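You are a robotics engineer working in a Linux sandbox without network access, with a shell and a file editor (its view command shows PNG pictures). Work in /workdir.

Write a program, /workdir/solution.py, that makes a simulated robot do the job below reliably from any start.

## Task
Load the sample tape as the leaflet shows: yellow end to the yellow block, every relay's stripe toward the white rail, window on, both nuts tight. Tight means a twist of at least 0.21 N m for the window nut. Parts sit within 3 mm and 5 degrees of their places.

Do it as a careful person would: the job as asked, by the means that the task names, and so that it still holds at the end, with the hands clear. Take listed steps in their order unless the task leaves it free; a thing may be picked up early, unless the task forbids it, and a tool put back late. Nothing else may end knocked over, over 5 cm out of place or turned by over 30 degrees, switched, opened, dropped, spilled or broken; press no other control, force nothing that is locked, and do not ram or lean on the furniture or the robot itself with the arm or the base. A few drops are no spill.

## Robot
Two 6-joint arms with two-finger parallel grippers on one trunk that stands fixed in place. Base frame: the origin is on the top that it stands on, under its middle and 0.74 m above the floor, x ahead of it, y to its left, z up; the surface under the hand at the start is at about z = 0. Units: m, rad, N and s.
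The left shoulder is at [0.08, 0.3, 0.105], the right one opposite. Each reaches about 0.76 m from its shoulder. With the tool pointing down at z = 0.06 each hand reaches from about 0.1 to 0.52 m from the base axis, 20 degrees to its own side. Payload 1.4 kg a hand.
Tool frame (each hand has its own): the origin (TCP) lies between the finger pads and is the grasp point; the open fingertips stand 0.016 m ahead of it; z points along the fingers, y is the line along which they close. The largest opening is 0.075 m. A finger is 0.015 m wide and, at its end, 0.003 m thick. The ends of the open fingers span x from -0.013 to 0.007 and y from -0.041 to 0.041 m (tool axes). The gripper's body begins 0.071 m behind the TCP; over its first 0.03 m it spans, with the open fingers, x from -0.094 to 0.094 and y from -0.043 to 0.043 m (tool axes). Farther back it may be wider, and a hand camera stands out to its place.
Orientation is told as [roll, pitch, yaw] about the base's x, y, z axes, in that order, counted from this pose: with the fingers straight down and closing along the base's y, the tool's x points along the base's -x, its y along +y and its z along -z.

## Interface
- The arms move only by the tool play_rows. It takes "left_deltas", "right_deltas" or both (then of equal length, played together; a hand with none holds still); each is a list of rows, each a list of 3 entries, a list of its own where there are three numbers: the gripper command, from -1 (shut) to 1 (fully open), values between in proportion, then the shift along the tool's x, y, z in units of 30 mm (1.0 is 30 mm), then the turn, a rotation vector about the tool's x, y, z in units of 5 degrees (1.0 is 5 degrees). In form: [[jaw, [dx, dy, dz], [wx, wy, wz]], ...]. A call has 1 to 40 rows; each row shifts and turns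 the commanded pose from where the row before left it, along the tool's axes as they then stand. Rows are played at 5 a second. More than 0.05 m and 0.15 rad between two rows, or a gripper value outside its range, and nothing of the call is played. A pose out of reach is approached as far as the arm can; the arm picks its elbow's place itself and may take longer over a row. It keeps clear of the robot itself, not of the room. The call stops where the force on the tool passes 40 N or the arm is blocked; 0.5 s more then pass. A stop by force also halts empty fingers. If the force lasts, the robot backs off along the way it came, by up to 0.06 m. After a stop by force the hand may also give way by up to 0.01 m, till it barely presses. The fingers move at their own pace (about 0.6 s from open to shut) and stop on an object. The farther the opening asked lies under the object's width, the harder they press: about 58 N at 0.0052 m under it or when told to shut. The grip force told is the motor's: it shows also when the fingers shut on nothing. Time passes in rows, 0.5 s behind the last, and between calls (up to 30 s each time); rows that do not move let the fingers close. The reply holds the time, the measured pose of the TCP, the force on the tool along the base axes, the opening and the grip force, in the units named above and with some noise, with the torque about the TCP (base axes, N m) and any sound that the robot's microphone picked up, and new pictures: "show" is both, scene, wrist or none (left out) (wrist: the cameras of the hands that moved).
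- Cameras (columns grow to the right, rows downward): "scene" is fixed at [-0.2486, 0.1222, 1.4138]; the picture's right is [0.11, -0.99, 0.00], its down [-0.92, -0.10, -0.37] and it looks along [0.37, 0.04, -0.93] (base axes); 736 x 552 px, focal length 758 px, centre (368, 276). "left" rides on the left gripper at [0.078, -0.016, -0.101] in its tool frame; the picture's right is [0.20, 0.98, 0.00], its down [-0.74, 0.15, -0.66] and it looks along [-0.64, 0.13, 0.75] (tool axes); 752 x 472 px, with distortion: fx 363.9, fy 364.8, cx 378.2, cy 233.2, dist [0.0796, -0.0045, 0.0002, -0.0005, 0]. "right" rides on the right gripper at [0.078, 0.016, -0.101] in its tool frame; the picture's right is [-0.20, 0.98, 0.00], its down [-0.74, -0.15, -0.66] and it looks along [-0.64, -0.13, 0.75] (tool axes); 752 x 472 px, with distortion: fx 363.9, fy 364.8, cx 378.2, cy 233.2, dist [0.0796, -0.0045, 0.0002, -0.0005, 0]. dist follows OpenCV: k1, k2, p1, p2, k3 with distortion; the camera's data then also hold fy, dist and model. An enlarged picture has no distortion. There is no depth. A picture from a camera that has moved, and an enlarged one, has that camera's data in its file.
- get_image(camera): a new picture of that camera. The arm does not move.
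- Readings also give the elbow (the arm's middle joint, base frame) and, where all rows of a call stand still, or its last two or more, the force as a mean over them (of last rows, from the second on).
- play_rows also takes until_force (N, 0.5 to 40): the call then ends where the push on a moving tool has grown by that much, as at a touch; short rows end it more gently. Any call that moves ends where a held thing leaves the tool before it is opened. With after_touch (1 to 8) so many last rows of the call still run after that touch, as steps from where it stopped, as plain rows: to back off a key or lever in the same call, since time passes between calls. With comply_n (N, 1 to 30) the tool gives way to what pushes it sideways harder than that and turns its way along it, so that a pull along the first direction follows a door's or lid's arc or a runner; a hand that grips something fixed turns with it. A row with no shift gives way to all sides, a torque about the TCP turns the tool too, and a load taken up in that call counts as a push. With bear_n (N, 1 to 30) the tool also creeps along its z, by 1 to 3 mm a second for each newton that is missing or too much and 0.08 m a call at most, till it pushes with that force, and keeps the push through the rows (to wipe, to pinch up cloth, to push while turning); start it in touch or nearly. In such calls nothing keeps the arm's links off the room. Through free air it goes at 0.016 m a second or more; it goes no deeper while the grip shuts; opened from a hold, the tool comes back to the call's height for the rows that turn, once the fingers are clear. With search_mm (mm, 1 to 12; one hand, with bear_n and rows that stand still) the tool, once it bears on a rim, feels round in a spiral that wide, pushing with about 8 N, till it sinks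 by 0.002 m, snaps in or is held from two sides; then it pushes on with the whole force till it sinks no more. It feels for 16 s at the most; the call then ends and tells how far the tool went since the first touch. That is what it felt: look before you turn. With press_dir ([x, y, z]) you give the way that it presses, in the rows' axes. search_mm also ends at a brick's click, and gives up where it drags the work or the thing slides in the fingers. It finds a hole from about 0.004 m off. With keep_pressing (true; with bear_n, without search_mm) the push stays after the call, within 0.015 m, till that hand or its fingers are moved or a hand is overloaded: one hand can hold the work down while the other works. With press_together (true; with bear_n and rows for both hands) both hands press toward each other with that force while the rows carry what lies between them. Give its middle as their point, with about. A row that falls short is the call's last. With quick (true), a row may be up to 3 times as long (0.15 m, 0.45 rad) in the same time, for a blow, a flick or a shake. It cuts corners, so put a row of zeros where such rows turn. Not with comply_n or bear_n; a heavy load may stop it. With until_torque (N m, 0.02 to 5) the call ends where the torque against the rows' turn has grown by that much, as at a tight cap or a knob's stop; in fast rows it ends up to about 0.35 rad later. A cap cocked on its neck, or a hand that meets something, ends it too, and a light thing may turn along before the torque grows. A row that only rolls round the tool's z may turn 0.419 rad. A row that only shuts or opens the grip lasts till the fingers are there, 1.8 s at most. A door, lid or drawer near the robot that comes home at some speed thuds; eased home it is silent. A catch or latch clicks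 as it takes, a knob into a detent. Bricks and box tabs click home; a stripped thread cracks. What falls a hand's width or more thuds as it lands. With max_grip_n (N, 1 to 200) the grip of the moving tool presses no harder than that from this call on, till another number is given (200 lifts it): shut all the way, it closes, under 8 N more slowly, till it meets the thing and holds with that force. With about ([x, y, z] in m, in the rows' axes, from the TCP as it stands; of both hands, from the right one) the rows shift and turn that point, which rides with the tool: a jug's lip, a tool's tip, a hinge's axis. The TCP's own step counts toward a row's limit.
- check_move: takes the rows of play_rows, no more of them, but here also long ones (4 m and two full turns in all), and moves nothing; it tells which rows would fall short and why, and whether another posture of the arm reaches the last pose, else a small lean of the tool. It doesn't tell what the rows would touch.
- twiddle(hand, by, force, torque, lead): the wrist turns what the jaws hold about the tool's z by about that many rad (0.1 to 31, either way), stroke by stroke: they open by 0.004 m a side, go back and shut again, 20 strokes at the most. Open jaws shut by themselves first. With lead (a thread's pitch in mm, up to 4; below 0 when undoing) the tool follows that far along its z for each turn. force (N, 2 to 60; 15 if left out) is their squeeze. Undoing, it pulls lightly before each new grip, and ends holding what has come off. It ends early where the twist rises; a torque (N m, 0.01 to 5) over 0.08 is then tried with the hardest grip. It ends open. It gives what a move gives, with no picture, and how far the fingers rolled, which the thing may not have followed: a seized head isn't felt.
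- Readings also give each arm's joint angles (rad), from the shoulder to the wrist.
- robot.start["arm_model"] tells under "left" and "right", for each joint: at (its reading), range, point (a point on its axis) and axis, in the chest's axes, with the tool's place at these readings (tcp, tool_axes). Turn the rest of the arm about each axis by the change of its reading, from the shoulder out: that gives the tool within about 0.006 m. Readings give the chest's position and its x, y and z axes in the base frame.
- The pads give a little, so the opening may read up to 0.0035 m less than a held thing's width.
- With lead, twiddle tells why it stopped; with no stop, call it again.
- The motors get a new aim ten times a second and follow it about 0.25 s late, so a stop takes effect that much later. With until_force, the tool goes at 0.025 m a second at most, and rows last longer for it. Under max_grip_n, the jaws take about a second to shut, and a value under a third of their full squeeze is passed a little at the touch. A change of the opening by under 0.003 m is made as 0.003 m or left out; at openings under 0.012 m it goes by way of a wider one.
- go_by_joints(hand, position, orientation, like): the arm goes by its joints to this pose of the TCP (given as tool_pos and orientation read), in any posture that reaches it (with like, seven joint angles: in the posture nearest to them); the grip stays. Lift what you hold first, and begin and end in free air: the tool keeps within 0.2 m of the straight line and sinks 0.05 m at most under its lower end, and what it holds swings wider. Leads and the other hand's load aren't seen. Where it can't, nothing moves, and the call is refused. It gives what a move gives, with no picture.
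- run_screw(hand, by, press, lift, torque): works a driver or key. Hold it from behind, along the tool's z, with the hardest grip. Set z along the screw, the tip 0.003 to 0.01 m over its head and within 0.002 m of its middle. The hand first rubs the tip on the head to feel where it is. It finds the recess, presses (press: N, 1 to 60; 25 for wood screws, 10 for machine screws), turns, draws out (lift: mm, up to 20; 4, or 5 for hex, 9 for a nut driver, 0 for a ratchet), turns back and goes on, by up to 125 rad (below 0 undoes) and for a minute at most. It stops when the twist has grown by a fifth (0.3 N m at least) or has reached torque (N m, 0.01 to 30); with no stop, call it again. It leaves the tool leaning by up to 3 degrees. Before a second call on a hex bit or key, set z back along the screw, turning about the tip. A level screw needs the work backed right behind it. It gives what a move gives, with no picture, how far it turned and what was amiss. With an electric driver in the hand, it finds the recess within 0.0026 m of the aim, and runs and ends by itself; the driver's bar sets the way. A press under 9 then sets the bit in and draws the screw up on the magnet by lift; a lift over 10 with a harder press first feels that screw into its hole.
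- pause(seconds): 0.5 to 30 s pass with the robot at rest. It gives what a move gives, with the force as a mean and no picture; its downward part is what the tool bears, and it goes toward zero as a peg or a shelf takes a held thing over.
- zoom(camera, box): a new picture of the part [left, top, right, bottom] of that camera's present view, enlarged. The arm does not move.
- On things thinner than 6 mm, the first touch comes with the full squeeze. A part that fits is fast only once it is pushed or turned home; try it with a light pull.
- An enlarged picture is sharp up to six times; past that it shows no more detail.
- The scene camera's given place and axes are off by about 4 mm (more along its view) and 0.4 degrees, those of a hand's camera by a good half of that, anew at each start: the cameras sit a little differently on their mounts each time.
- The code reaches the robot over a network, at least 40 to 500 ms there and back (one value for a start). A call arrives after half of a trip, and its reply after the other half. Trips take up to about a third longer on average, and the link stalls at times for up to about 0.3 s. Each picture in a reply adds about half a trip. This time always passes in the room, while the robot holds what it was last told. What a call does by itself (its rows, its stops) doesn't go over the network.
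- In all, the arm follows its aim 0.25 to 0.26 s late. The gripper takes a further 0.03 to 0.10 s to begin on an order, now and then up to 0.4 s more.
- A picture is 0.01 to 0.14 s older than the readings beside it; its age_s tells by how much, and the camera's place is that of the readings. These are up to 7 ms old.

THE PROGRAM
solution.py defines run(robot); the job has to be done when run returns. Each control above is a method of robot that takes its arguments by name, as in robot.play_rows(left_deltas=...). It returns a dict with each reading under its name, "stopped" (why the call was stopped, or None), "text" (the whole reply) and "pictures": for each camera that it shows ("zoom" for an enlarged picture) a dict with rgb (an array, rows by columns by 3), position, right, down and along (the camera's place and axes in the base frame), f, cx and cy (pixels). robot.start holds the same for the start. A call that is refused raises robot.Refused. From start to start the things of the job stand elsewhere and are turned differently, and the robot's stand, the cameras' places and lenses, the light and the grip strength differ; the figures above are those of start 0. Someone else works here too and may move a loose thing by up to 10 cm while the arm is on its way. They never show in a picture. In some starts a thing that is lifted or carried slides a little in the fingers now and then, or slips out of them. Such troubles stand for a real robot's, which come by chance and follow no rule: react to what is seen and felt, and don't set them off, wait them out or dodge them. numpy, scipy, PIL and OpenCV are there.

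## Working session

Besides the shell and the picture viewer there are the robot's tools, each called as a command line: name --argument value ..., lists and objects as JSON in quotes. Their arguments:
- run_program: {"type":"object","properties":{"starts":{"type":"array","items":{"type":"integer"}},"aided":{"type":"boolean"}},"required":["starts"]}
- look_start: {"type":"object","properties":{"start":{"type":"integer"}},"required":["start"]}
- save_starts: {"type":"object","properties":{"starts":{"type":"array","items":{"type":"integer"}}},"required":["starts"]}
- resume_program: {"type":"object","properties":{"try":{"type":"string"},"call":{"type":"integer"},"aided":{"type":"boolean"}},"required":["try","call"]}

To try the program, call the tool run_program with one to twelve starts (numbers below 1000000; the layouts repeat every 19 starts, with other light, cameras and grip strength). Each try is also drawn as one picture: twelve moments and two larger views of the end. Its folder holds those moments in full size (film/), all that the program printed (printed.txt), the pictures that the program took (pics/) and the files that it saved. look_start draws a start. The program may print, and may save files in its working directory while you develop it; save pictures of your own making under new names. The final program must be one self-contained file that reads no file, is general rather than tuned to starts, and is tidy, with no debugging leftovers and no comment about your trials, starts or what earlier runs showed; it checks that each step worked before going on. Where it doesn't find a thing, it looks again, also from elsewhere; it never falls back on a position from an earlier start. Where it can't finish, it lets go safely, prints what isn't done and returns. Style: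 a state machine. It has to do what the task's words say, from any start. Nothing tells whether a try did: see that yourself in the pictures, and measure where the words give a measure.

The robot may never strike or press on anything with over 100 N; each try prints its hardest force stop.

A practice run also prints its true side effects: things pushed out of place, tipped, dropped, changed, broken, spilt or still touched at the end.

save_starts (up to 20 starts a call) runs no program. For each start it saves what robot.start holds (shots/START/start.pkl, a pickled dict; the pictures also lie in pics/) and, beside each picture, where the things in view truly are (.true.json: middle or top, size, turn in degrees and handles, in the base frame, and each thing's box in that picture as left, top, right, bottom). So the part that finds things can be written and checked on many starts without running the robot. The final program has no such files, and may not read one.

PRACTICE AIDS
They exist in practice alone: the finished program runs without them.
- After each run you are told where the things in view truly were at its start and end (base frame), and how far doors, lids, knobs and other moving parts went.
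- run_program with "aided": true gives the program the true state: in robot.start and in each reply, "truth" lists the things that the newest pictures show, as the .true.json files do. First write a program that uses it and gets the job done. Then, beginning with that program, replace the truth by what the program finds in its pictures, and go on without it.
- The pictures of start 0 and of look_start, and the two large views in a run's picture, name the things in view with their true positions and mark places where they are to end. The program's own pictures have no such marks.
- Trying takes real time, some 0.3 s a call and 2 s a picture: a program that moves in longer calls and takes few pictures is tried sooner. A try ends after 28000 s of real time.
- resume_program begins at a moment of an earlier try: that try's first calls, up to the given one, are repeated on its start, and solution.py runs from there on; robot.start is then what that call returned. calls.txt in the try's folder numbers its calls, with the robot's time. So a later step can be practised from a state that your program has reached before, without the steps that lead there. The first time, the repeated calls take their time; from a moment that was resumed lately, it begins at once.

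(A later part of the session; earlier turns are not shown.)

```bash
cd /workdir; cat src/parts.py src/hand.py src/rec.py
```

```text
# ---------------------------------------------------------------- the parts

STUD_X, STUD_TOP, BLOCK_TOP, PLATE_TOP = 0.122, 0.0585, 0.0375, 0.016
STRIP_HEIGHT, POCKET_PITCH = 0.021, 0.024


def jig_shape(spacing=3):
    """x from the yellow to the black block, y toward the white rail, z = 0 at the table."""
    s = Shape(spacing)
    s.box((-138, -45, 2), (138, 45, 16), 1.5)
    for end in (-1, 1):
        s.box((end * 106.5, -28, 14), (end * 138, 28, 37.5), 1.0, foot=0)
        s.box((end * 26, 15.15, 14), (end * 106.5, 43.15, 35.8), 0.8, foot=0)
        s.box((end * 26, -15.15, 14), (end * 106.5, -27.15, 35.8), 0.8, foot=0)
        s.lathe(end * 122, 0, [(4, 37.5), (4, 56.9), (3, 58.5)], (0.3, 0.5, 1))
        s.paint((end * 30, 18, 35.8), (end * 103, 40, 35.8), EZ, PALE, spacing=12)
        s.paint((end * 109, -25, 37.5), (end * 135, 25, 37.5), EZ, WARM, end < 0, 7)
    s.patch(-136.5, -100.4, -41.5, -32.5, 16)
    return s.finish()


def strip_shape(spacing=2):
    """x from the yellow end on, z = 0 under the pockets."""
    s = Shape(spacing)
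    s.patch(-106, 106, -22, 22, 21)
    for x in (np.arange(8) - 3.5) * 24:
        s.patch(x - 9.3, x + 9.3, -13.3, 13.3, 21)
        s.box((x - 9.85, -13.8, 0), (x + 9.85, 13.8, 20), foot=1, weight=0.3, solid=False)
        if x < 84:
            s.block((x + 9.3, -13.8, 0), (x + 14.7, 13.8, 21))
    s.edge((-94.2, -18, 21), (-94.2, 18, 21), EZ)
    for side in (-1, 1):
        s.block((-106, side * 13.3, 20.5), (106, side * 22, 21))
        s.block((-93.8, side * 13.3, 0), (93.8, side * 13.8, 21))
        s.block((side * 93.3, -13.3, 20.5), (side * 106, 13.3, 21))
        s.block((side * 93.3, -13.3, 0), (side * 93.8, 13.3, 21))
        s.edge((-106, side * 18, 21), (-94.2, side * 18, 21), EZ)
        s.paint((side * 96, -16, 21), (side * 104, 16, 21), EZ, WARM, side < 0)
    return s.finish()


def window_shape(spacing=3):
    s = Shape(spacing)
    for side in (-1, 1):
        s.box((-136, side * 26, 0), (136, side * 23, 5.1), 0.5, foot=1)
        s.box((side * 136, -23, 0), (side * 133, 23, 5.1), 0.5, foot=1, weight=2)
        s.ring(side * 122, 0, 5, 4.9, (0, 1), (0, 1), 0.5)
        s.paint((-134, side * 24, 5.1), (134, side * 25, 5.1), EZ, BLUE, spacing=12)
    s.lathe(0, 0, [(8, 5), (8, 9), (11, 11), (11, 23), (9, 25)], (1, 0, 2, 2, 2))
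    return s.finish()


def relay_shape(spacing=1):
    """The origin in its middle, the stripe toward +y."""
    s, x, y, z = Shape(spacing), 7.5, 6.5, 3.4
    s.box((-x, -12, -8.2), (x, 12, 9), 0.8, foot=1)
    s.edge((-7, y, 9), (7, y, 9), EZ, weight=2)
    s.edge((-7, 12, z), (7, 12, z), EY, weight=2)
    for side in (-1, 1):
        s.edge((side * x, y, z), (side * x, y, 8.2), side * EX, weight=2)
        s.edge((side * x, y, z), (side * x, 11.2, z), side * EX, weight=2)
        s.paint((side * x, -12, -8), (side * x, 12, z), side * EX, WARM, spacing=3.5)
        s.paint((side * x, -12, z), (side * x, y, 9), side * EX, WARM, spacing=3)
        s.paint((side * x, y, z), (side * x, 12, 9), side * EX, PALE, spacing=2.7)
    s.paint((-x, -12, 9), (x, y, 9), EZ, WARM, spacing=3)
    s.paint((-x, -12, -8), (x, -12, 9), -EY, WARM, spacing=3.3)
    s.paint((-x, 12, -8), (x, 12, z), EY, WARM, spacing=3.3)
    s.paint((-x, y, 9), (x, 12, 9), EZ, PALE, spacing=2.7)
    s.paint((-x, 12, z), (x, 12, 9), EY, PALE, spacing=2.7)
    s.paint((-x, -12, -8.5), (x, 12, -8.5), -EZ, DARK, spacing=4)
    return s.finish()


def blot_shape():
    """How a relay looks from afar, whichever way it lies."""
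    s = Shape(4)
    s.ring(0, 0, 5, 11, (0, 1), (0, 1), 0.05)
    s.paint((-6, -6, 5), (6, 6, 5), EZ, WARM, spacing=3)
    for x, y, _ in 23 * around(np.arange(12) * np.pi / 6):
        s.paint((x - 1, y - 1, 5), (x + 1, y + 1, 5), EZ, WARM, 0)
    return s.finish()


def nut_shape(spacing=0.8):
    """The origin in the middle of its axis, the hub toward -z."""
    s = Shape(spacing)
    s.lathe(0, 0, [(9, -9), (9, -2.91), (14.55, -2.9), (14.55, 9)], (0.5, 0, 1, 1))
    s.ring(0, 0, 9, 4.24, (0, 1), (0, 1), 3)
    s.ring(0, 0, -9, 4.24, (0, -1), (0, -1), 3)
    s.paint((-10, -10, 9), (10, 10, 9), EZ, BLUE, 0, 5)
    return s.finish()


def leaflet_shape(spacing=6):
    """The origin in the middle of its foot; it leans back toward +y."""
    s = Shape(spacing)
    face = unit([0, -265, 134])
    s.outline([(-210, 0, 1), (210, 0, 1), (210, 134, 265), (-210, 134, 265)], face)
    s.paint((-210, 4, 1), (210, 16, 1), EZ, PALE)
    s.paint((-210, -16, 1), (210, -4, 1), EZ, PALE, 0)
    for side in (-1, 1):
        s.paint((side * 216, 0, 1), (side * 246, 12, 1), EZ, PALE, 0, 6)
    s.solids.append((np.array([EX, -EX, EY, EZ, face]), MM * np.array([210, 210, 193, 265, 0])))
    return s.finish()


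def body_shape():
    """The trunk and the feet of the arms."""
    s = Shape(50)
    s.lathe(0, 0, [(53, 0), (53, 55)], (1, 1))
    s.lathe(0, 0, [(28, 0), (28, 900)], (1, 1))
    for side in (-1, 1):
        s.lathe(60, 300 * side, [(50, 0), (50, 80), (82, 81), (82, 380)], (1, 0, 0, 1))
    return s.finish()


PITCHES = wrap(np.arange(24) * 15 * DEG)
TIP = MM * np.array([0.8, 0, 16])
FACES = np.array([np.eye(4), spin(EY, np.pi / 2), spin(EY, -np.pi / 2), spin(EX, np.pi / 2), spin(EX, -np.pi / 2), spin(EX, np.pi)])


class Kind:
    """A kind of thing: its shape, the height in it (mm) of the outlines that tell it from afar, and the fit score from
    which a sighting of it is believed."""

    def __init__(self, name, shape, top=0, belief=0.5, roughness=0.5, sign=None):
        self.name, self.shape, self.top, self.belief, self.roughness = name, shape, top * MM, belief, roughness
        self.sign, self.twins = sign or shape, FACES[:1]
        self.hull = shape.points[::max(1, len(shape.points) // 60)]
        self.size = length(shape.high - shape.low)
        self.small = self.size < 0.06

    def held(self, yaws, widths, tip, force, faces=1, twins=1):
        """Its grips, by yaw and pitch: their widths (mm), the height of the fingertips in it (mm) and the squeeze (N).
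        It can be set down on so many faces, and looks the same in so many turns."""
        upright = np.cos(PITCHES) > 0.8
        heights = MM * np.where(upright, tip + 5.5 * np.abs(np.sin(PITCHES)), 0)
        turned = spin(EZ, DEG * np.array(yaws))[:, None] @ frame(TOOL_DOWN) @ spin(EY, PITCHES)
        self.grips = shift(heights[:, None] * EZ) @ turned @ shift(-TIP)
        self.awkward = np.where(upright | self.small, 0.0, np.inf)
        self.widths, self.force = MM * np.resize(widths, len(yaws)), force
        self.faces, self.twins = FACES[:faces], spin(EZ, np.arange(twins) * 2 * np.pi / twins)
        return self

    def foot(self, pose):
        """The height of its lowest point in a pose."""
        return (pose[..., 2, :3] @ self.shape.points.T).min(-1) + pose[..., 2, 3]


BODY, LEAFLET, JIG = Kind("robot", body_shape()), Kind("leaflet", leaflet_shape(), 1, 0.3), Kind("jig", jig_shape(), 36.5, 0.4)
FILLED_JIG = Kind("jig", jig_shape().add(strip_shape(3), PLATE_TOP * EZ), 36.5, 0.4)
CLOSED_JIG = Kind("jig", jig_shape().add(strip_shape(6), PLATE_TOP * EZ).add(window_shape(), BLOCK_TOP * EZ), 36.5, 0.4)
STRIP = Kind("strip", strip_shape(), 21).held((0, 180), 44, 13, 200)
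RELAY = Kind("relay", relay_shape(), 5, sign=blot_shape()).held((0, 90, 180, 270), (24, 15), 1, 200, faces=5)
WINDOW = Kind("window", window_shape(), 5).held(range(0, 360, 30), 22, 11, 200, twins=2)
NUT = Kind("nut", nut_shape(), 9, 0.6, 1.1).held(range(0, 360, 30), 30, -1, 200, faces=2, twins=12)


# ---------------------------------------------------------------- the hand

# Sections of a finger in the tool's axes, in mm: z, x of the sloping edge, thickness. Its straight edge faces the camera.
FINGER = np.array([(14.5, -4.8, 2.4), (8.5, -10.3, 3.6), (0.5, -17.4, 5.0), (-7.5, -22.8, 6.3), (-15.5, -28.7, 8.4),
                   (-25.5, -37, 12.8), (-37.5, -49, 17.8), (-47.5, -62, 22.0), (-58, -84, 25), (-68, -94, 25)])
FINGER_FRONT, FULL_OPENING = 6.3, 0.075
PAD = np.array([0.0, 0.0, 0.0105])


def finger_corners(opening):
    """Corners of the sections of both fingers: finger, section, corner, xyz."""
    return MM * np.array([[[(x, side * (opening / MM / 2 + y), z) for x in (back, FINGER_FRONT) for y in (0, thick)]
                           for z, back, thick in FINGER] for side in (-1, 1)])


def finger_shape(opening):
    """The outlines of the fingers that the hand's own camera sees."""
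    s = Shape(1.5)
    for side, corners in zip((-1, 1), finger_corners(opening) / MM):
        for k in range(7):
            s.edge(corners[k, 3], corners[k + 1, 3], EX, side * EY)
        for k in range(4):
            s.edge(corners[k, 0], corners[k + 1, 0], -side * EY, unit(0.7 * EZ - EX))
        s.edge(corners[0, 0] + EX, corners[0, 2] - EX, -side * EY, EZ, 2)
        s.edge(corners[0, 2] - EZ / 2, corners[0, 3] - EZ / 2, EX, EZ, 6)
    return s.finish()


def hide_fingers(picture, opening):
    corners = finger_corners(opening)
    pieces = [finger[k:k + 2] for finger in corners for k in range(len(FINGER) - 1)]
    pieces.append(MM * np.array([(x, y, z) for x in (-94, 12) for y in (-66, 66) for z in (-66, -90)]))
    for piece in pieces:
        pixels = picture.project(carry(picture.tool, piece.reshape(-1, 3)))
        hull = cv2.convexHull(np.clip(pixels, -9000, 9000).astype(np.int32))
        cv2.fillConvexPoly(picture.hidden, hull, 1)
        cv2.polylines(picture.hidden, [hull], True, 1, int(3 + picture.f / 90))


def hand_points(opening):
    """Points on the fingers, the hand, its camera and the wrist, and the room that each should keep."""
    corners = finger_corners(opening)
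    corners[:, 0, :, 2] += 1.5 * MM
    fingers = np.concatenate([corners[:, :3].reshape(-1, 3), corners[:, 3:, 1::2].reshape(-1, 3),
                              corners[:, 1:6, 1::2].mean(2).reshape(-1, 3)])
    body = [(x, y, -85) for x in (-90, -40, 10) for y in (-45, 45)]
    body += [(x, y, z) for x in (65, 92) for y in (-28, 28) for z in (-90, -115)]
    body += [(-44 + x, y, z) for x, y in ((-60, 0), (40, 0), (0, -45), (0, 45)) for z in (-140, -200)]
    points = np.vstack([fingers, MM * np.array(body)])
    return points, np.clip(-0.12 * points[:, 2], 0, 0.012)


# ---------------------------------------------------------------- recognising a part at close range

def tilts(angles, ways):
    """Rotations that lean the vertical by each of the angles in so many ways."""
    return np.concatenate([np.eye(4)[None]] + [spin(around(np.arange(ways) * 2 * np.pi / ways), np.full(ways, a * DEG)) for a in angles])


def warm_blobs(picture, scale):
    """Middles (pixels) and areas (square mm) of the orange or yellow patches. Pieces that a stripe parts count as one."""
    mask = ((picture.colours[..., WARM] > 0.5) & (picture.hidden == 0)).astype(np.uint8)
    _, labels = cv2.connectedComponents((cv2.distanceTransform(1 - mask, cv2.DIST_L2, 3) < 4 * scale).astype(np.uint8))
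    v, u = np.nonzero(mask)
    counts, columns, rows = (np.bincount(labels[v, u], weights)[1:] for weights in (None, u, v))
    return np.column_stack([columns, rows]) / counts[:, None], counts / scale ** 2


def relay_guesses(picture, place):
    """Poses of a relay that explain the orange patch nearest to a place, and the white beside it."""
    middles, areas = warm_blobs(picture, picture.scale(place))
    likely = np.flatnonzero((areas > 120) & (areas < 1400))
    if not len(likely):
        return []
    nearest = likely[np.argmin(length(middles[likely] - picture.project(place)))]
    place, shape = picture.at_height(middles[nearest], place[2]), RELAY.shape
    poses = shift(place) @ (tilts((17, 34), 8)[:, None, None] @ spin(EZ, np.arange(24) * 15 * DEG)[:, None] @ FACES).reshape(-1, 4, 4)
    pixels = picture.project(carry(poses[:, None], shape.spots))
    sight = unit(picture.eye - place)
    weight = shape.area * np.maximum(rotate(poses[:, None], shape.spot_normals) @ sight, 0) / dot(sight, -picture.pose[:3, 2]) ** 3
    warm = weight * (shape.colour == WARM)
    steps = middles[nearest] - (warm[..., None] * pixels).sum(1) / np.maximum(warm.sum(1), 1)[:, None]
    colours = sample(picture.colours, pixels + steps[:, None])
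    shared = dot(warm, colours[..., WARM])
    rest = weight - warm
    borne = dot(rest, colours[:, np.arange(len(shape.spots)), shape.colour] - colours[..., WARM] - 0.3)
    scores = (shared + 0.5 * borne) / (warm.sum(1) + areas[nearest] - shared)
    guesses = []
    for k in np.argsort(-scores)[:150]:
        if len(guesses) < 8 and all(apart(poses[k], guess)[1] > 25 * DEG for guess in guesses):
            guesses.append(picture.swung(poses[k], steps[k]))
    return guesses


def nut_guesses(picture, place):
    """Poses of a nut near a place whose outlines lie best on the picture's edges."""
    scale = picture.scale(place)
    poses = shift(place) @ np.concatenate([tilts((17, 34, 51, 90), 10), FACES[5:]])
    found = [Edges(picture, NUT.shape, pose).slide(22 * scale, max(2, int(round(scale)))) for pose in poses]
    order = np.argsort([-score for _, score in found])
    return [picture.swung(poses[k], found[k][0]) for k in {0, *order[:6]}]


def slid(picture, kind, pose, reach, others=()):
    """The pose moved across the picture, by up to reach mm, to where the outlines lie best."""
    scale = picture.scale(pose[:3, 3])
    return picture.swung(pose, Edges(picture, kind.shape, pose, others).slide(reach * scale, max(2, int(round(scale))))[0])


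def refine(picture, kind, guess, reach, others=(), lit=True, **options):
    """Fits a part from a guess that is within reach mm. Out of the hand's shadow, wrong colours lower a relay's score."""
    scale = picture.scale(guess[:3, 3])
    last = max(2, kind.roughness * scale)
    reaches = np.round(np.geomspace(max(reach * scale, last + 1), last, 4 + int(reach))).astype(int)
    fit = Fit([picture], kind.shape, guess, reaches, others=others, **options)
    fit.score *= ramp(fit.count, 10, 40)
    if kind is RELAY and lit:
        fit.score *= np.prod([0.4 + 0.6 * ramp(agree, 0, 0.7) for agree in kind.shape.colouring(picture, fit.pose, others).values()])
    return fit


def best_fit(picture, kind, guesses, reach, others=(), **options):
    """The best of the fits from several guesses. Near twin edges can hold a fit back, so it is also tried nearer and farther."""
    best = max((refine(picture, kind, guess, reach, others, **options) for guess in guesses), key=lambda fit: fit.score)
    nudges = [shift(share * (best.pose[:3, 3] - picture.eye)) @ best.pose for share in (-0.025, 0.025) if kind.small]
    return max([best] + [refine(picture, kind, guess, 1, others, **options) for guess in nudges], key=lambda fit: fit.score)


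def levelled(pose):
    """The pose turned to lie flat on its lowest face."""
    up = FACES[np.argmax(FACES[:, 2, :3] @ pose[2, :3]), 2, :3]
    axis = np.cross(up, pose[2, :3])
    return pose @ spin(unit(axis), np.arcsin(min(length(axis), 1)))


def recognise(picture, thing, others=()):
    """Fits a small thing that may be turned any way, or a long one that may be a little off."""
    kind = thing.kind
    if not kind.small:
        guesses = [slid(picture, kind, thing.pose @ spin(EZ, a * DEG), 11, others) for a in (0, -3, 3)]
        fit = best_fit(picture, kind, guesses + [thing.pose], 6, others)
        fit = best_fit(picture, kind, fit.pose @ shift(np.outer((0, -POCKET_PITCH, POCKET_PITCH), EX)), 3, others)
        if kind.shape.colouring(picture, fit.pose, others).get((WARM, 0), 1) < 0.6:
            fit = refine(picture, kind, fit.pose @ spin(EZ, np.pi), 2, others)
        return fit
    guesses = (relay_guesses if kind is RELAY else nut_guesses)(picture, thing.place)
    guesses = [guess for guess in guesses if all(length(guess[:3, 3] - other.place) > 0.014 for other in others if other.kind is kind)]
    fit = best_fit(picture, kind, guesses + [slid(picture, kind, thing.pose, 8, others)], 3, others)
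    flat = best_fit(picture, kind, [levelled(fit.pose)], 2, others, slack=[0.02] * 3 + [0.6 * DEG] * 3)
    if flat.score > fit.score - 0.04:
        fit = flat
    if kind is NUT:
        axis = fit.pose[:3, 2]
        fit.pose = fit.pose @ spin(EZ, angle_about(axis, fit.pose[:3, 0], EX if abs(axis[2]) > 0.99 else np.cross(EZ, axis)))
    return fit
```

```bash
cd /workdir; cat src/arm.py src/plan.py
```

```text
# ---------------------------------------------------------------- the arms

class Trouble(Exception):
    """A step did not go as it should."""


class Thing:
    def __init__(self, kind, pose):
        self.kind, self.pose, self.score, self.doubts = kind, pose, 0.0, 0

    @property
    def shape(self):
        return self.kind.shape

    @property
    def place(self):
        return self.pose[:3, 3]


class Room:
    """What is known to stand on the table, and the places where a close look found nothing."""

    def __init__(self):
        self.things, self.blanks = [Thing(BODY, np.eye(4))], []

    def gap(self, points, without=(), floor=True):
        """How far each point is from the table and the things on it, up to 5 cm."""
        gap = np.minimum(points[..., 2] + (0 if floor else 1), 0.05)
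        for thing in self.things:
            if thing not in without:
                local = carry(inverse(thing.pose), points)
                near = ((local > thing.shape.low - 0.05) & (local < thing.shape.high + 0.05)).all(-1)
                gap[near] = np.minimum(gap[near], thing.shape.gap(local[near]))
        return gap


# An arm's errors: offsets of its six joints, their give under load, the shift of its foot, and a twist of its tool.
GIVE = DEG * np.array([0, 0.1, 0.08, 0.33, 0.2, 0.2])
ERROR_SPREAD = np.r_[DEG * np.array([1, 1.2, 1.2, 2, 2, 3, 0.001, 0.1, 0.1, 0.3, 0.5, 0.5]), [2 * MM] * 3, [MM] * 3, [0.2 * DEG] * 3]
LINK_MASS = (0, 1.0, 0.9, 0.4, 0.35, 0.7)
MOST_LEAD = np.array([9 * MM, 9 * MM, 9 * MM, 1.5 * DEG])
BACK_OFF, LIFT = shift(-0.035 * EZ), shift(0.035 * EZ)
PARKED = DEG * np.array([-45, -16, 91, 80, 60, 60])
SWEEPS = DEG * np.array([[(swing, -16, 91, 80, 60, 109) for swing in np.linspace(-81, 48, 6)],
                         [(swing, -3, 83, 82, 108, -102) for swing in np.linspace(62, -60, 6)]])


class Arm:
    """One arm. `read` is the tool's pose as the motors tell it, `pose` where the tool is reckoned to be in truth."""

    def __init__(self, robot, side, room):
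        self.robot, self.side, self.room = robot, side, room
        self.kin = Kinematics(robot.start["arm_model"][side], np.array(robot.start["chest position"]))
        self.errors = np.zeros(len(ERROR_SPREAD))
        self.take(robot.start)
        lens = robot.start["pictures"][side]
        self.view, self.centre, self.f = np.array(lens["rgb"].shape[1::-1], float), np.array([lens["cx"], lens["cy"]]), lens["f"]
        self.mount = inverse(self.read) @ camera_pose(lens)
        self.aim, self.adrift, self.jaw = self.read, True, FULL_OPENING
        self.held, self.in_hand = None, None

    def take(self, reply):
        side = self.side
        self.read = frame(Rotation.from_euler("xyz", reply[side + "_orientation"]).as_matrix() @ TOOL_DOWN, reply[side + "_tool_pos"])
        self.q, self.opening = self.kin.joints(self.read), reply[side + "_opening"]
        self.push, self.twist = reply[side + "_contact_force"][2], reply[side + "_wrist_torque"][2]

    def bend(self, q, errors):
        """By how much the joints truly stand off their readings."""
        kin = self.kin
        links = kin.links(q)
        centres = [*((kin.points[k] + kin.points[k + 1]) / 2 for k in range(3)), (kin.points[3] + kin.wrist0) / 2,
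                   kin.wrist0, kin.wrist0 + 0.07 * kin.tool0[:3, 2]]
        mass, moment, load = 0, 0, np.zeros(q.shape)
        for k in range(5, 0, -1):
            mass, moment = mass + LINK_MASS[k], moment + LINK_MASS[k] * carry(links[k], centres[k])
            load[..., k] = dot(rotate(links[k], kin.axes[k]), np.cross(moment - mass * carry(links[k], kin.points[k]), -9.81 * EZ))
        return errors[:6] + (GIVE + errors[6:12]) * load

    def true_pose(self, q, errors=None):
        errors = self.errors if errors is None else errors
        return shift(errors[12:15]) @ self.kin.tool(q + self.bend(q, errors)) @ untwist(errors[15:])

    def joints(self, pose):
        """The readings at which the tool truly has this pose."""
        q = self.kin.joints(shift(-self.errors[12:15]) @ pose @ inverse(untwist(self.errors[15:])))
        return q - self.bend(q - self.errors[:6], self.errors)

    @property
    def pose(self):
        return self.true_pose(self.q)

    def strain(self, pose):
        """0 for a pose in easy reach, growing toward the ends of the joints' ranges, and infinite beyond."""
        q = self.joints(pose)
        margin = np.minimum(self.kin.margin(q), (q[..., 2] - 12 * DEG) / 2)
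        wrist = carry(pose, carry(inverse(self.kin.tool0), self.kin.wrist0))
        aloof = length((wrist - self.kin.base * [1, -1, 0])[..., :2]) > 0.22
        return np.where((margin > 4 * DEG) & (np.abs(q[..., 0]) < 125 * DEG) & aloof, np.exp(-margin / (7 * DEG)), np.inf)

    def play(self, aims, **options):
        """Commands the tool through these poses, in the motors' terms, one row each. False if a rise of torque ends that."""
        for first in range(0, len(aims), 40):
            rows = []
            for aim in aims[first:first + 40]:
                step, self.aim = twist(inverse(self.aim) @ aim), aim
                rows.append([float(np.clip(2 * self.jaw / FULL_OPENING - 1, -1, 1)), (step[:3] / 0.03).tolist(), (step[3:] / (5 * DEG)).tolist()])
            try:
                reply = self.robot.play_rows(**{self.side + "_deltas": rows}, **options)
            except self.robot.Refused as refusal:
                reply = {"stopped": str(refusal)}
            else:
                self.take(reply)
            if reply["stopped"] or "short by" in reply["text"]:
                self.aim, self.adrift = self.read, True
                if "until_torque" in options and "torque" in str(reply["stopped"]):
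                    return False
                raise Trouble("%s arm: %s" % (self.side, reply["stopped"] or "out of reach"))
        return True

    def steps(self, q0, q1, stride=0.04, angle=0.13):
        """Joint angles from q0 to q1, near enough to each other for rows."""
        T = self.kin.tool(np.linspace(q0, q1, 9))
        moves = inverse(T[:-1]) @ T[1:]
        count = 8 * max(length(moves[:, :3, 3]).max() / stride, Rotation.from_matrix(moves[:, :3, :3]).magnitude().max() / angle)
        return np.linspace(q0, q1, int(count) + 2)[1:]

    def outline(self):
        """Points of the hand and of what it holds, in the tool's axes, and the room that each should keep."""
        points, room = hand_points(max(self.jaw, self.opening))
        if self.held:
            extra = carry(self.in_hand, self.held.kind.hull)
            points, room = np.vstack([points, extra]), np.r_[room, np.zeros(len(extra))]
        return points, room

    def spare(self, poses, *without):
        """How much room the hand and what it holds have to spare in each of these poses."""
        points, keep = self.outline()
        return (self.room.gap(carry(poses[:, None], points), [self.held, *without]) - keep).min(1)

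    def travel(self, goal):
        """Goes to a pose, or to joint angles, by the shortest of several routes that keeps clear of things."""
        if self.adrift:
            with suppress(self.robot.Refused):
                angles = Rotation.from_matrix(self.aim[:3, :3] @ TOOL_DOWN).as_euler("xyz")
                self.take(self.robot.go_by_joints(hand=self.side, position=self.aim[:3, 3].tolist(), orientation=angles.tolist()))
                self.adrift = False
        start, end = self.kin.joints(self.aim), goal if goal.ndim == 1 else self.joints(goal)
        points, _ = self.outline()

        def raised(q, height):
            T = self.true_pose(q)
            return np.clip(self.joints(shift(max(height - T[2, 3], 0) * EZ) @ T), self.kin.low + 5 * DEG, self.kin.high - 5 * DEG)

        def tucked(q):
            return np.r_[np.clip(q[0], -90 * DEG, 50 * DEG), DEG * np.array([-5, 95, 80, 90]), q[5]]

        def cost(path):
            T = self.true_pose(path)
            where = carry(T[:, None], points)
            gap = np.minimum(self.room.gap(where, [self.held]), where[..., 2] - 0.03)
            wanted = np.minimum(0.03, np.minimum(*(gap[k].min() + 0.3 * length(where - where[k]).max(1) for k in (0, -1))))
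            return len(path) + 4000 * np.maximum(wanted - gap.min(1), 0).max()

        routes = [[]] + [[raised(start, h), raised(end, h)] for h in (0.11, 0.15)]
        routes.append([raised(start, 0.13), tucked(start), tucked(end), raised(end, 0.13)])
        routes = [list(zip([start] + via, via + [end])) for via in routes]
        route = min(routes, key=lambda legs: cost(np.vstack([start] + [self.steps(a, b, 0.02, 0.1) for a, b in legs])))
        self.play(self.kin.tool(np.vstack([self.steps(a, b) for a, b in route] + [end])))

    def glide(self, goal, stride=0.012, lead=np.zeros(4), **options):
        """Goes straight to a pose nearby. The command may lead it by a shift and a yaw."""
        start, end = self.aim, self.kin.tool(self.joints(goal))
        end = shift(lead[:3]) @ spin(EZ, lead[3], end[:3, 3]) @ end
        distance, angle = apart(start, end)
        count = int(max(distance / stride, angle / 0.08)) + 1
        self.play([between(start, end, (k + 1) / count) for k in range(count)], **options)

    def follow(self, goal):
        """Goes to a pose nearby, on the assumption that the soft joints will trail their command as they do now."""
        self.glide(goal, 0.005, np.clip(offset(self.read, self.aim), -MOST_LEAD, MOST_LEAD))

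    def miss(self, goal):
        return offset(self.pose, goal)

    def sink(self, goal, most, size=None):
        """Lowers the tool to a pose in short steps that also mend its place; False if it bears on something with the most
        force allowed. Joints that keep their direction keep their lag, so it never goes up. Given the size of what it holds,
        it takes its time to have the ends of that within a millimetre."""
        for _ in range(10):
            miss = self.miss(goal)
            height, aside = -miss[2], size and length(miss[:2]) + abs(miss[3]) * size / 2 > MM
            LOG("step", off=np.r_[miss[:3], 0, 0, miss[3]], push=self.push)
            if self.push > most or height < (-MM if aside else MM):
                break
            stride = 0.5 * MM if aside and height < 2 * MM else min(max(2 * MM, height / 2), height)
            self.follow(shift((height - stride) * EZ) @ goal)
        return self.push <= most

    def rub(self, radius):
        """Circles the command, so that a thing that bears on a rim slides over its place and drops in."""
        self.play([*(shift(radius * around(np.arange(13) * np.pi / 6)) @ self.aim), self.aim])

    def rise(self):
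        """Lifts the tool, or draws it back where it cannot go straight up."""
        ways = np.array([LIFT @ self.pose, self.pose @ BACK_OFF])
        self.glide(ways[np.argmax(np.isfinite(self.strain(ways)))])

    def fingers(self, opening, **options):
        self.jaw = opening
        self.play([self.aim], **options)

    def look(self, point=None, span=None):
        """A picture from the hand's camera: its whole view, or a span of so many metres about a point."""
        corner, size = np.zeros(2), self.view
        if point is not None:
            local = carry(inverse(self.pose @ self.mount), point)
            scale = self.f / max(local[2], 0.05)
            size = self.view * np.clip(span * scale / self.view[1], 1 / 6, 1)
            corner = np.clip(self.centre + scale * local[:2] - size / 2, 0, self.view - size)
        reply = self.robot.zoom(camera=self.side, box=[int(v) for v in (*corner, *(corner + size))])
        picture = Picture(reply["pictures"]["zoom"])
        picture.arm, picture.q, picture.opening = self, self.q, self.opening
        self.register(picture)
        return picture

    def register(self, picture):
        """Gives a picture of this arm its camera's true place and marks what the hand hides in it."""
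        picture.tool = self.true_pose(picture.q)
        picture.pose = picture.tool @ self.mount
        picture.hidden[:] = 0
        hide_fingers(picture, picture.opening)

    def find_mount(self, pictures):
        """Finds how the camera sits on the hand from the fingers in its pictures."""
        for picture in pictures:
            picture.pose = self.mount
            picture.hidden[:] = 0
        fit = Fit(pictures, finger_shape(pictures[0].opening), np.eye(4), (16, 12, 8, 6, 4, 3, 2), [3 * MM] * 3 + [0.25 * DEG] * 3)
        if fit.score > 0.4:
            self.mount = inverse(fit.pose) @ self.mount
        LOG("mount", score=fit.score, off=twist(fit.pose))
        for picture in pictures:
            self.register(picture)

    def viewpoints(self, point, distances):
        """Tool poses in reach from which the camera has a point in clear view, their joint angles, and how flat each view is."""
        yaw, way, tilt, distance = (a.ravel() for a in np.meshgrid(
            np.arange(0, 360, 20) * DEG, np.arange(0, 360, 45) * DEG, np.array([0, 14, 28, 42]) * DEG, distances))
        R = (spin(around(way), tilt) @ spin(EZ, yaw))[:, :3, :3] @ TOOL_DOWN
        T = frame(R, point - rotate(R, carry(self.mount, distance[:, None] * unit([0, -0.3, 1]))))
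        T = T[((tilt > 0) | (way == 0)) & (self.strain(T) < 0.5)]
        eye = carry(T, self.mount[:3, 3])
        sight = point + np.linspace(0.4, 1, 7)[:, None] * (eye - point)[:, None]
        clear = (self.spare(T) > 0.018) & (carry(T[:, None], self.outline()[0])[..., 2].min(1) > 0.07)
        clear &= self.room.gap(sight, [self.held]).min(1) > 0.01
        return T[clear], self.joints(T[clear]), np.arccos(unit(eye - point)[clear, 2])


def calibrate(arms, sightings, jig):
    """Finds the arms' errors and the jig's pose from sightings of it."""
    count = len(ERROR_SPREAD)
    play = np.diag(np.square([MM] * 3 + [0.2 * DEG] * 3))
    whiten = np.array([np.linalg.inv(np.linalg.cholesky(np.linalg.inv(fit.information) + play)) for fit in sightings])
    owner = np.array([arms.index(fit.picture.arm) for fit in sightings])
    q, seen = np.array([fit.picture.q for fit in sightings]), np.array([fit.seen for fit in sightings])

    def jig_pose(x):
        return shift([x[-3], x[-2], 0]) @ spin(EZ, x[-1])

    def misfit(x):
        off = np.zeros((len(q), 4, 4))
        for k, arm in enumerate(arms):
            mine = owner == k
            if mine.any():
                off[mine] = inverse(jig_pose(x)) @ arm.true_pose(q[mine], ERROR_SPREAD * x[k * count:(k + 1) * count]) @ arm.mount @ seen[mine]
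        off = np.einsum("nij,nj->ni", whiten, np.hstack([off[:, :3, 3], Rotation.from_matrix(off[:, :3, :3]).as_rotvec()]))
        return np.r_[(off / (1 + dot(off, off)[:, None] / 40) ** 0.25).ravel(), x[:-3]]

    x = least_squares(misfit, np.r_[np.concatenate([arm.errors / ERROR_SPREAD for arm in arms]), jig.place[:2], heading(jig.pose)], x_scale="jac").x
    for k, arm in enumerate(arms):
        arm.errors = ERROR_SPREAD * x[k * count:(k + 1) * count]
    jig.pose = jig_pose(x)
    LOG("calibrate", n=len(q), rms=np.sqrt((misfit(x)[:6 * len(q)] ** 2).mean()), worst=np.abs(misfit(x)[:6 * len(q)]).max(), pose=jig.pose)


# ---------------------------------------------------------------- choosing a grip, and where to change it

FINGER_ROOM = 0.016
HOP = 1.5


def efforts(arm, thing, poses):
    """The cost of holding a thing in each of the poses with each of its grips; infinite where the hand cannot."""
    kind = thing.kind
    T = poses[:, None, None] @ kind.grips
    tilt = np.pi - lean(T)
    cost = np.where((tilt < 52 * DEG) & (np.abs(T[..., 2, 1]) < 0.6), kind.awkward + 0.8 * tilt ** 2 + T[..., 2, 1] ** 2, np.inf)
    some = np.nonzero(np.isfinite(cost))
    cost[some] += arm.strain(T[some]) + np.maximum(arm.strain(T[some] @ BACK_OFF), arm.strain(LIFT @ T[some]))
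    some = np.nonzero(np.isfinite(cost))
    points, keep = map(np.array, zip(*(hand_points(width + FINGER_ROOM) for width in kind.widths)))
    spare = (arm.room.gap(carry(T[some][:, None], points[some[1]]), [thing]) - keep[some[1]]).min(1, initial=1)
    cost[some] += np.where(spare > 0, 0.3 * np.exp(-spare / 0.004), np.inf)
    return cost


def resting_poses(arms, thing):
    """Poses in which a thing can be put down between the arms, clear of everything else."""
    kind, room = thing.kind, arms[0].room
    spots = np.mgrid[0.13:0.41:0.02, -0.3:0.35:0.02, 0.05:0.06:1].reshape(3, -1).T
    free = room.gap(spots * [1, 1, 0.2], [thing], floor=False)
    rank = np.max([length(spots - arm.kin.base) for arm in arms], 0) + 5 * (0.05 - free)
    chosen = []
    for k in np.argsort(rank):
        if len(chosen) < (8 if kind.small else 20) and all(length(spots[k] - spot) > 0.07 for spot in chosen):
            chosen.append(spots[k])
    poses = (shift(chosen)[:, None, None] @ spin(EZ, np.arange(12) * 30 * DEG)[:, None] @ kind.faces).reshape(-1, 4, 4)
    poses[:, 2, 3] -= kind.foot(poses)
    return poses[room.gap(carry(poses[:, None], kind.hull), [thing], floor=False).min(1) > 0.015]


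class Plan:
    """The arm and the grip for a thing's next move, and its goal: the seat, or a rest from which it is taken anew."""

    def __init__(self, arms, thing, seat, spoiled=()):
        kind = thing.kind
        lying = shift(max(-kind.foot(thing.pose), 0) * EZ) @ thing.pose
        taking = np.array([efforts(arm, thing, lying[None])[0] for arm in arms])
        for grip in spoiled:
            taking[grip] += 0.5
        seating = np.array([efforts(arm, thing, seat.poses(seat.release)) for arm in arms]) + seat.awkward
        direct = onward = seating.min(1)
        if (taking + direct).min() > taking.min() + HOP:
            rests = resting_poses(arms, thing)
            holding = np.array([efforts(arm, thing, rests) for arm in arms])
            tipped = np.array([holding, np.roll(holding, -1, -1) + 0.4, np.roll(holding, 1, -1) + 0.4])[:3 if kind is RELAY else 1]
            putting = tipped.min(0) + HOP
            for _ in range(4 if len(rests) else 0):
                via = putting + (holding + onward[:, None]).min((0, 2, 3))[:, None, None]
                onward = np.minimum(direct, via.min(1))
        self.choice = a, y, p = np.unravel_index(np.argmin(taking + onward), taking.shape)
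        self.cost = (taking + onward)[a, y, p]
        self.arm, self.grip, self.width = arms[a], kind.grips[y, p], kind.widths[y]
        self.twin, self.rest = np.argmin(seating[a, :, y, p]), None
        if onward[a, y, p] < direct[a, y, p]:
            k = np.argmin(via[a, :, y, p])
            other = (p + (0, 1, -1)[np.argmin(tipped[:, a, k, y, p])]) % len(PITCHES)
            self.rest = rests[k] @ kind.grips[y, other] @ inverse(self.grip)


class Seat:
    """A part's place in the jig or in the part of another seat. The part meets that from `entry` above its place, and is
    let go `release` above it. A large part becomes one with the jig, which is then of the kind `whole`."""

    def __init__(self, name, kind, base, place, entry, release, whole=None, awkward=0.0):
        self.name, self.kind, self.base, self.place = name, kind, base, np.array(place)
        self.entry, self.release, self.whole, self.awkward = entry, release, whole, awkward
        self.thing, self.tight, self.done = None, False, False

    @property
    def pose(self):
        return self.thing.pose

    def poses(self, height=0.0):
        return self.base.pose @ shift(self.place + height * EZ) @ self.kind.twins

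    def misfit(self, pose):
        """How far the middle of a part in this pose is beside its place, and how high over that its foot is at most."""
        off = inverse(self.poses()[0]) @ pose
        foot = self.kind.hull * [1, 1, 0] + self.kind.shape.low[2] * EZ
        return length(off[:2, 3]), (carry(off, foot) - foot)[:, 2].max()

    def holds(self, pose):
        """Whether a part in this pose has dropped home. One picture tells a small part's height only roughly."""
        aside, height = self.misfit(pose)
        if not self.kind.small:
            return aside < 0.0028 and height < 0.004
        return aside < 0.0035 and height < (0.0125 if self.kind is NUT else 0.007)


def leaflet_steps(jig):
    """The seats in the order of the leaflet."""
    strip = Seat("the strip", STRIP, jig, (0, 0, PLATE_TOP), 0.02, 0.0, FILLED_JIG)
    relays = [Seat("relay %d" % (k + 1), RELAY, strip, ((k - 3.5) * POCKET_PITCH, 0, 0.0105), 0.0195, 0.0118) for k in range(8)]
    window = Seat("the window", WINDOW, jig, (0, 0, BLOCK_TOP), STUD_TOP - BLOCK_TOP, 0.0, CLOSED_JIG)
    plumb = np.where(PITCHES == 0, 0, np.inf)
    nuts = [Seat("the nut at the %s block" % end, NUT, jig, (x, 0, BLOCK_TOP + 0.014), 0.016, 0.008, awkward=plumb)
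            for end, x in (("yellow", -STUD_X), ("black", STUD_X))]
    return [strip, *relays, window, *nuts]
```

```bash
cd /workdir; cat src/hunt.py src/devlog.py src/dev.py build.sh
```

```text
# ---------------------------------------------------------------- finding things on the table

CELL = 0.003
GRID = np.mgrid[0:1, -0.96:0.96:CELL, -0.06:0.81:CELL][::-1, 0].transpose(1, 2, 0)
BOARD = 0.004                      # half the height of the boards that things may lie on


def top_view(pictures, height, others):
    """Eight layers of edges and four of colours: what the pictures show at one height, as if seen from above."""
    points, total, weights = GRID + height * EZ, 0, 0.03
    for picture in pictures:
        pixels, sight = picture.project(points), picture.eye - points
        seen = picture.shows(pixels)
        seen[seen] = picture.sees(points[seen], others)
        weight = cv2.erode(seen.astype(np.float32), None, iterations=2) * np.minimum(0.5 * sight[..., 2] / dot(sight, sight), 1) ** 4
        edges = directions(sample(picture.tone, pixels), 1)
        layers = np.concatenate([edges - edges.mean(0), sample(picture.colours, pixels).transpose(2, 0, 1)])
        total, weights = total + weight.astype(np.float32) * layers, weights + weight.astype(np.float32)
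    return total / weights


def hunt(pictures, kind, lift, others, count, wanted=True):
    """Scores and poses, the best first, in which a thing that lies flat so high over the table matches the pictures.
    Only the wanted cells of the grid count."""
    shape, middle = kind.sign, lift - kind.shape.low[2] * kind.small
    rim = np.flatnonzero((np.abs(shape.points[:, 2] - kind.top) < 2 * MM) & (np.abs(shape.tangents[:, 2]) < 0.1))
    rim = rim[::len(rim) // 100 + 1]
    _, field, members = np.unique(2 * shape.colour + shape.present, return_inverse=True, return_counts=True)
    marks = np.vstack([shape.points[rim], shape.spots])
    weights = np.r_[np.minimum(shape.weight[rim], 1) / len(rim), 0.3 * (shape.present - 0.5) / members[field]].astype(np.float32)
    border, (rows, columns, _) = int(kind.size / CELL) + 8, GRID.shape
    layers = np.pad(top_view(pictures, middle + kind.top, others), ((0, 0), (border, border), (border, border)))
    turns = spin(EZ, np.arange(0, 1 if kind.small else 360 / len(kind.twins), 3) * DEG)
    scores = np.zeros((len(turns), rows, columns), np.float32)
    for turn, score in zip(turns, scores):
        kinds = np.r_[direction_index(np.cross(EZ, rotate(turn, shape.tangents[rim]))), 8 + shape.colour]
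        for layer, (u, v, _), weight in zip(kinds, np.round(rotate(turn, marks) / CELL).astype(int) + border, weights):
            score += weight * layers[layer, v:v + rows, u:u + columns]
    best, found = np.where(wanted, scores.max(0), -1), []
    for _ in range(count):
        v, u = np.unravel_index(np.argmax(best), best.shape)
        found.append((best[v, u], shift(GRID[v, u] + middle * EZ) @ turns[np.argmax(scores[:, v, u])]))
        best[length(GRID - GRID[v, u]) < (0.02 if kind.small else 0.05)] = -1
    return [(score, pose) for score, pose in found if score > 0]


def sighting(picture, kind, guess, others):
    """The fit of the jig from a rough guess, if the picture shows enough of it and bears it out."""
    if len(Edges(picture, kind.shape, guess, others).index) > 350:
        fit = best_fit(picture, kind, [slid(picture, kind, guess @ spin(EZ, a * DEG), 50, others) for a in (-6, -3, 0, 3, 6)], 10, others)
        if fit.score > kind.belief + 0.05:
            fit.picture, fit.seen = picture, inverse(picture.pose) @ fit.pose
            return fit


def find_leaflet(pictures, others):
    fits = [Fit(pictures, LEAFLET.shape, pose, (20, 14, 10, 7, 5), (0.02, 0.02, MM, 0.2 * DEG, 0.2 * DEG, 0.1), others=others)
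            for _, pose in hunt(pictures, LEAFLET, 0, others, 3)]
    LOG("leaflet", scores=[round(fit.score, 2) for fit in fits], pose=max(fits, key=lambda fit: fit.score).pose)
    return [Thing(LEAFLET, fit.pose) for fit in sorted(fits, key=lambda fit: fit.score)[-1:] if fit.score > LEAFLET.belief]


def find_parts(pictures, kind, room, middle, radius):
    """Things of a kind that may lie within a radius of a place, besides those that are known, the likeliest first."""
    wanted = (length(GRID - middle * [1, 1, 0]) < radius) & (room.gap(GRID + 0.012 * EZ, floor=False) > 0.004)
    found = []
    for score, pose in hunt(pictures, kind, BOARD, room.things, 24 if kind is NUT else 14 if kind.small else 4, wanted):
        thing = Thing(kind, pose)
        hull = carry(shift(4 * MM * EZ) @ pose, kind.hull[kind.hull[:, 2] > kind.top - 2 * MM])
        views = sorted(pictures, key=lambda picture: length(picture.eye - thing.place) - 2 * picture.sees(hull, room.things).mean())
        fits = [(recognise(picture, thing, room.things), unit(thing.place - picture.eye)) for picture in views[:3]]
        scores = [fit.score * (length(np.cross(fit.pose[:3, 3] - thing.place, ray)) < 0.012 + kind.size / 6) for fit, ray in fits]
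        thing.rank = 2 * score + np.sort(scores)[-2:].mean()
        thing.rank -= 0.4 * sum(length(thing.place - blank) < 0.025 for blank in room.blanks)
        found.append(thing)
    found.sort(key=lambda thing: -thing.rank)
    LOG("found", kind=kind.name, things=[(round(t.rank, 2), t.place.round(3).tolist(), round(heading(t.pose) / DEG)) for t in found[:11 if kind is RELAY else 4]])
    return found


import pickle as _pickle, time as _time


class Logged:
    """Development only: records every call and reply."""
    def __init__(self, robot):
        self._r = robot; self.start = robot.start; self.Refused = robot.Refused
        self._f = open("log.pkl", "wb"); self._n = 0; self.truth = robot.start.get("truth"); self.time = 0
        self._put("start", {}, robot.start)

    def _put(self, name, kw, r):
        r = dict(r)
        if r.get("pictures"):
            r["pictures"] = {c: dict(p, rgb=cv2.imencode(".png", p["rgb"])[1]) for c, p in r["pictures"].items()}
        _pickle.dump((name, kw, r), self._f); self._f.flush()

    def note(self, what, **kw):
        _pickle.dump(("note", dict(kw, what=what, call=self._n, time=self.time), {}), self._f); self._f.flush()

    def __getattr__(self, name):
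        fn = getattr(self._r, name)
        def call(**kw):
            r = fn(**kw); self._n += 1
            self.truth = r.get("truth", self.truth); self.time = r.get("time", self.time)
            self._put(name, kw, r)
            return r
        return call


KINDS = {"tape jig": JIG, "carrier strip": STRIP, "relay": RELAY, "jig window": WINDOW, "window nut": NUT, "leaflet": LEAFLET}
def true_thing(t):
    k = KINDS[t["name"]]; c = np.array(t["centre"]); R = spin(EZ, t["yaw"] * DEG)
    off = {JIG: (0, 0, -c[2]), STRIP: (0, 0, -.0105), WINDOW: (0, 0, -.0125), LEAFLET: (0, -.0965, -c[2])}.get(k, (0, 0, 0))
    return Thing(k, shift(c) @ R @ shift(off))

for _n, _k in list(globals().items()):
    if isinstance(_k, Kind): _k.tag = _n

_look = Arm.look
def logged_look(self, *a):
    p = _look(self, *a); LOG("picture", side=self.side, pose=p.pose, tool=p.tool, opening=p.opening, q=p.q, mount=self.mount); return p
Arm.look = logged_look

import io as _io, base64 as _b64, zlib as _zlib
def snapshot(job):
    names = {id(v): k for k, v in globals().items() if isinstance(v, (type, Kind))}
    names.update({id(v.shape): k + ".shape" for k, v in globals().items() if isinstance(v, Kind)})
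    names[id(job.robot)] = "robot"
    class P(_pickle.Pickler):
        def persistent_id(self, o): return names.get(id(o))
    if job.pictures: return ""
    f = _io.BytesIO(); P(f).dump(job); return _b64.b64encode(_zlib.compress(f.getvalue())).decode()

def restore(text, robot):
    class U(_pickle.Unpickler):
        def persistent_load(self, name): return eval(name, globals(), dict(robot=robot))
    return U(_io.BytesIO(_zlib.decompress(_b64.b64decode(text)))).load()

RESUME = None
def run(robot):
    global LOG
    robot = Logged(robot)
    job = restore(RESUME[1], robot) if RESUME else None
    def LOG(what, **kw):
        robot.note(what, **kw)
        if what == "state": robot.note("snapshot", name=kw["name"], text=snapshot(job))
    try:
        if RESUME: job.run(getattr(job, RESUME[0]))
        else:
            job = Job(robot); job.run(job.survey)
    except Trouble as e:
        LOG("trouble", text=str(e)); print("TROUBLE", e)
#!/bin/bash
cd /workdir/src; cat kin.py vis.py parts.py hand.py rec.py arm.py plan.py $(ls hunt.py 2>/dev/null) job.py devlog.py dev.py "$@" > ../solution.py; python -m pyflakes ../solution.py 2>/dev/null; python -c "import ast;ast.parse(open('../solution.py').read())"
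```

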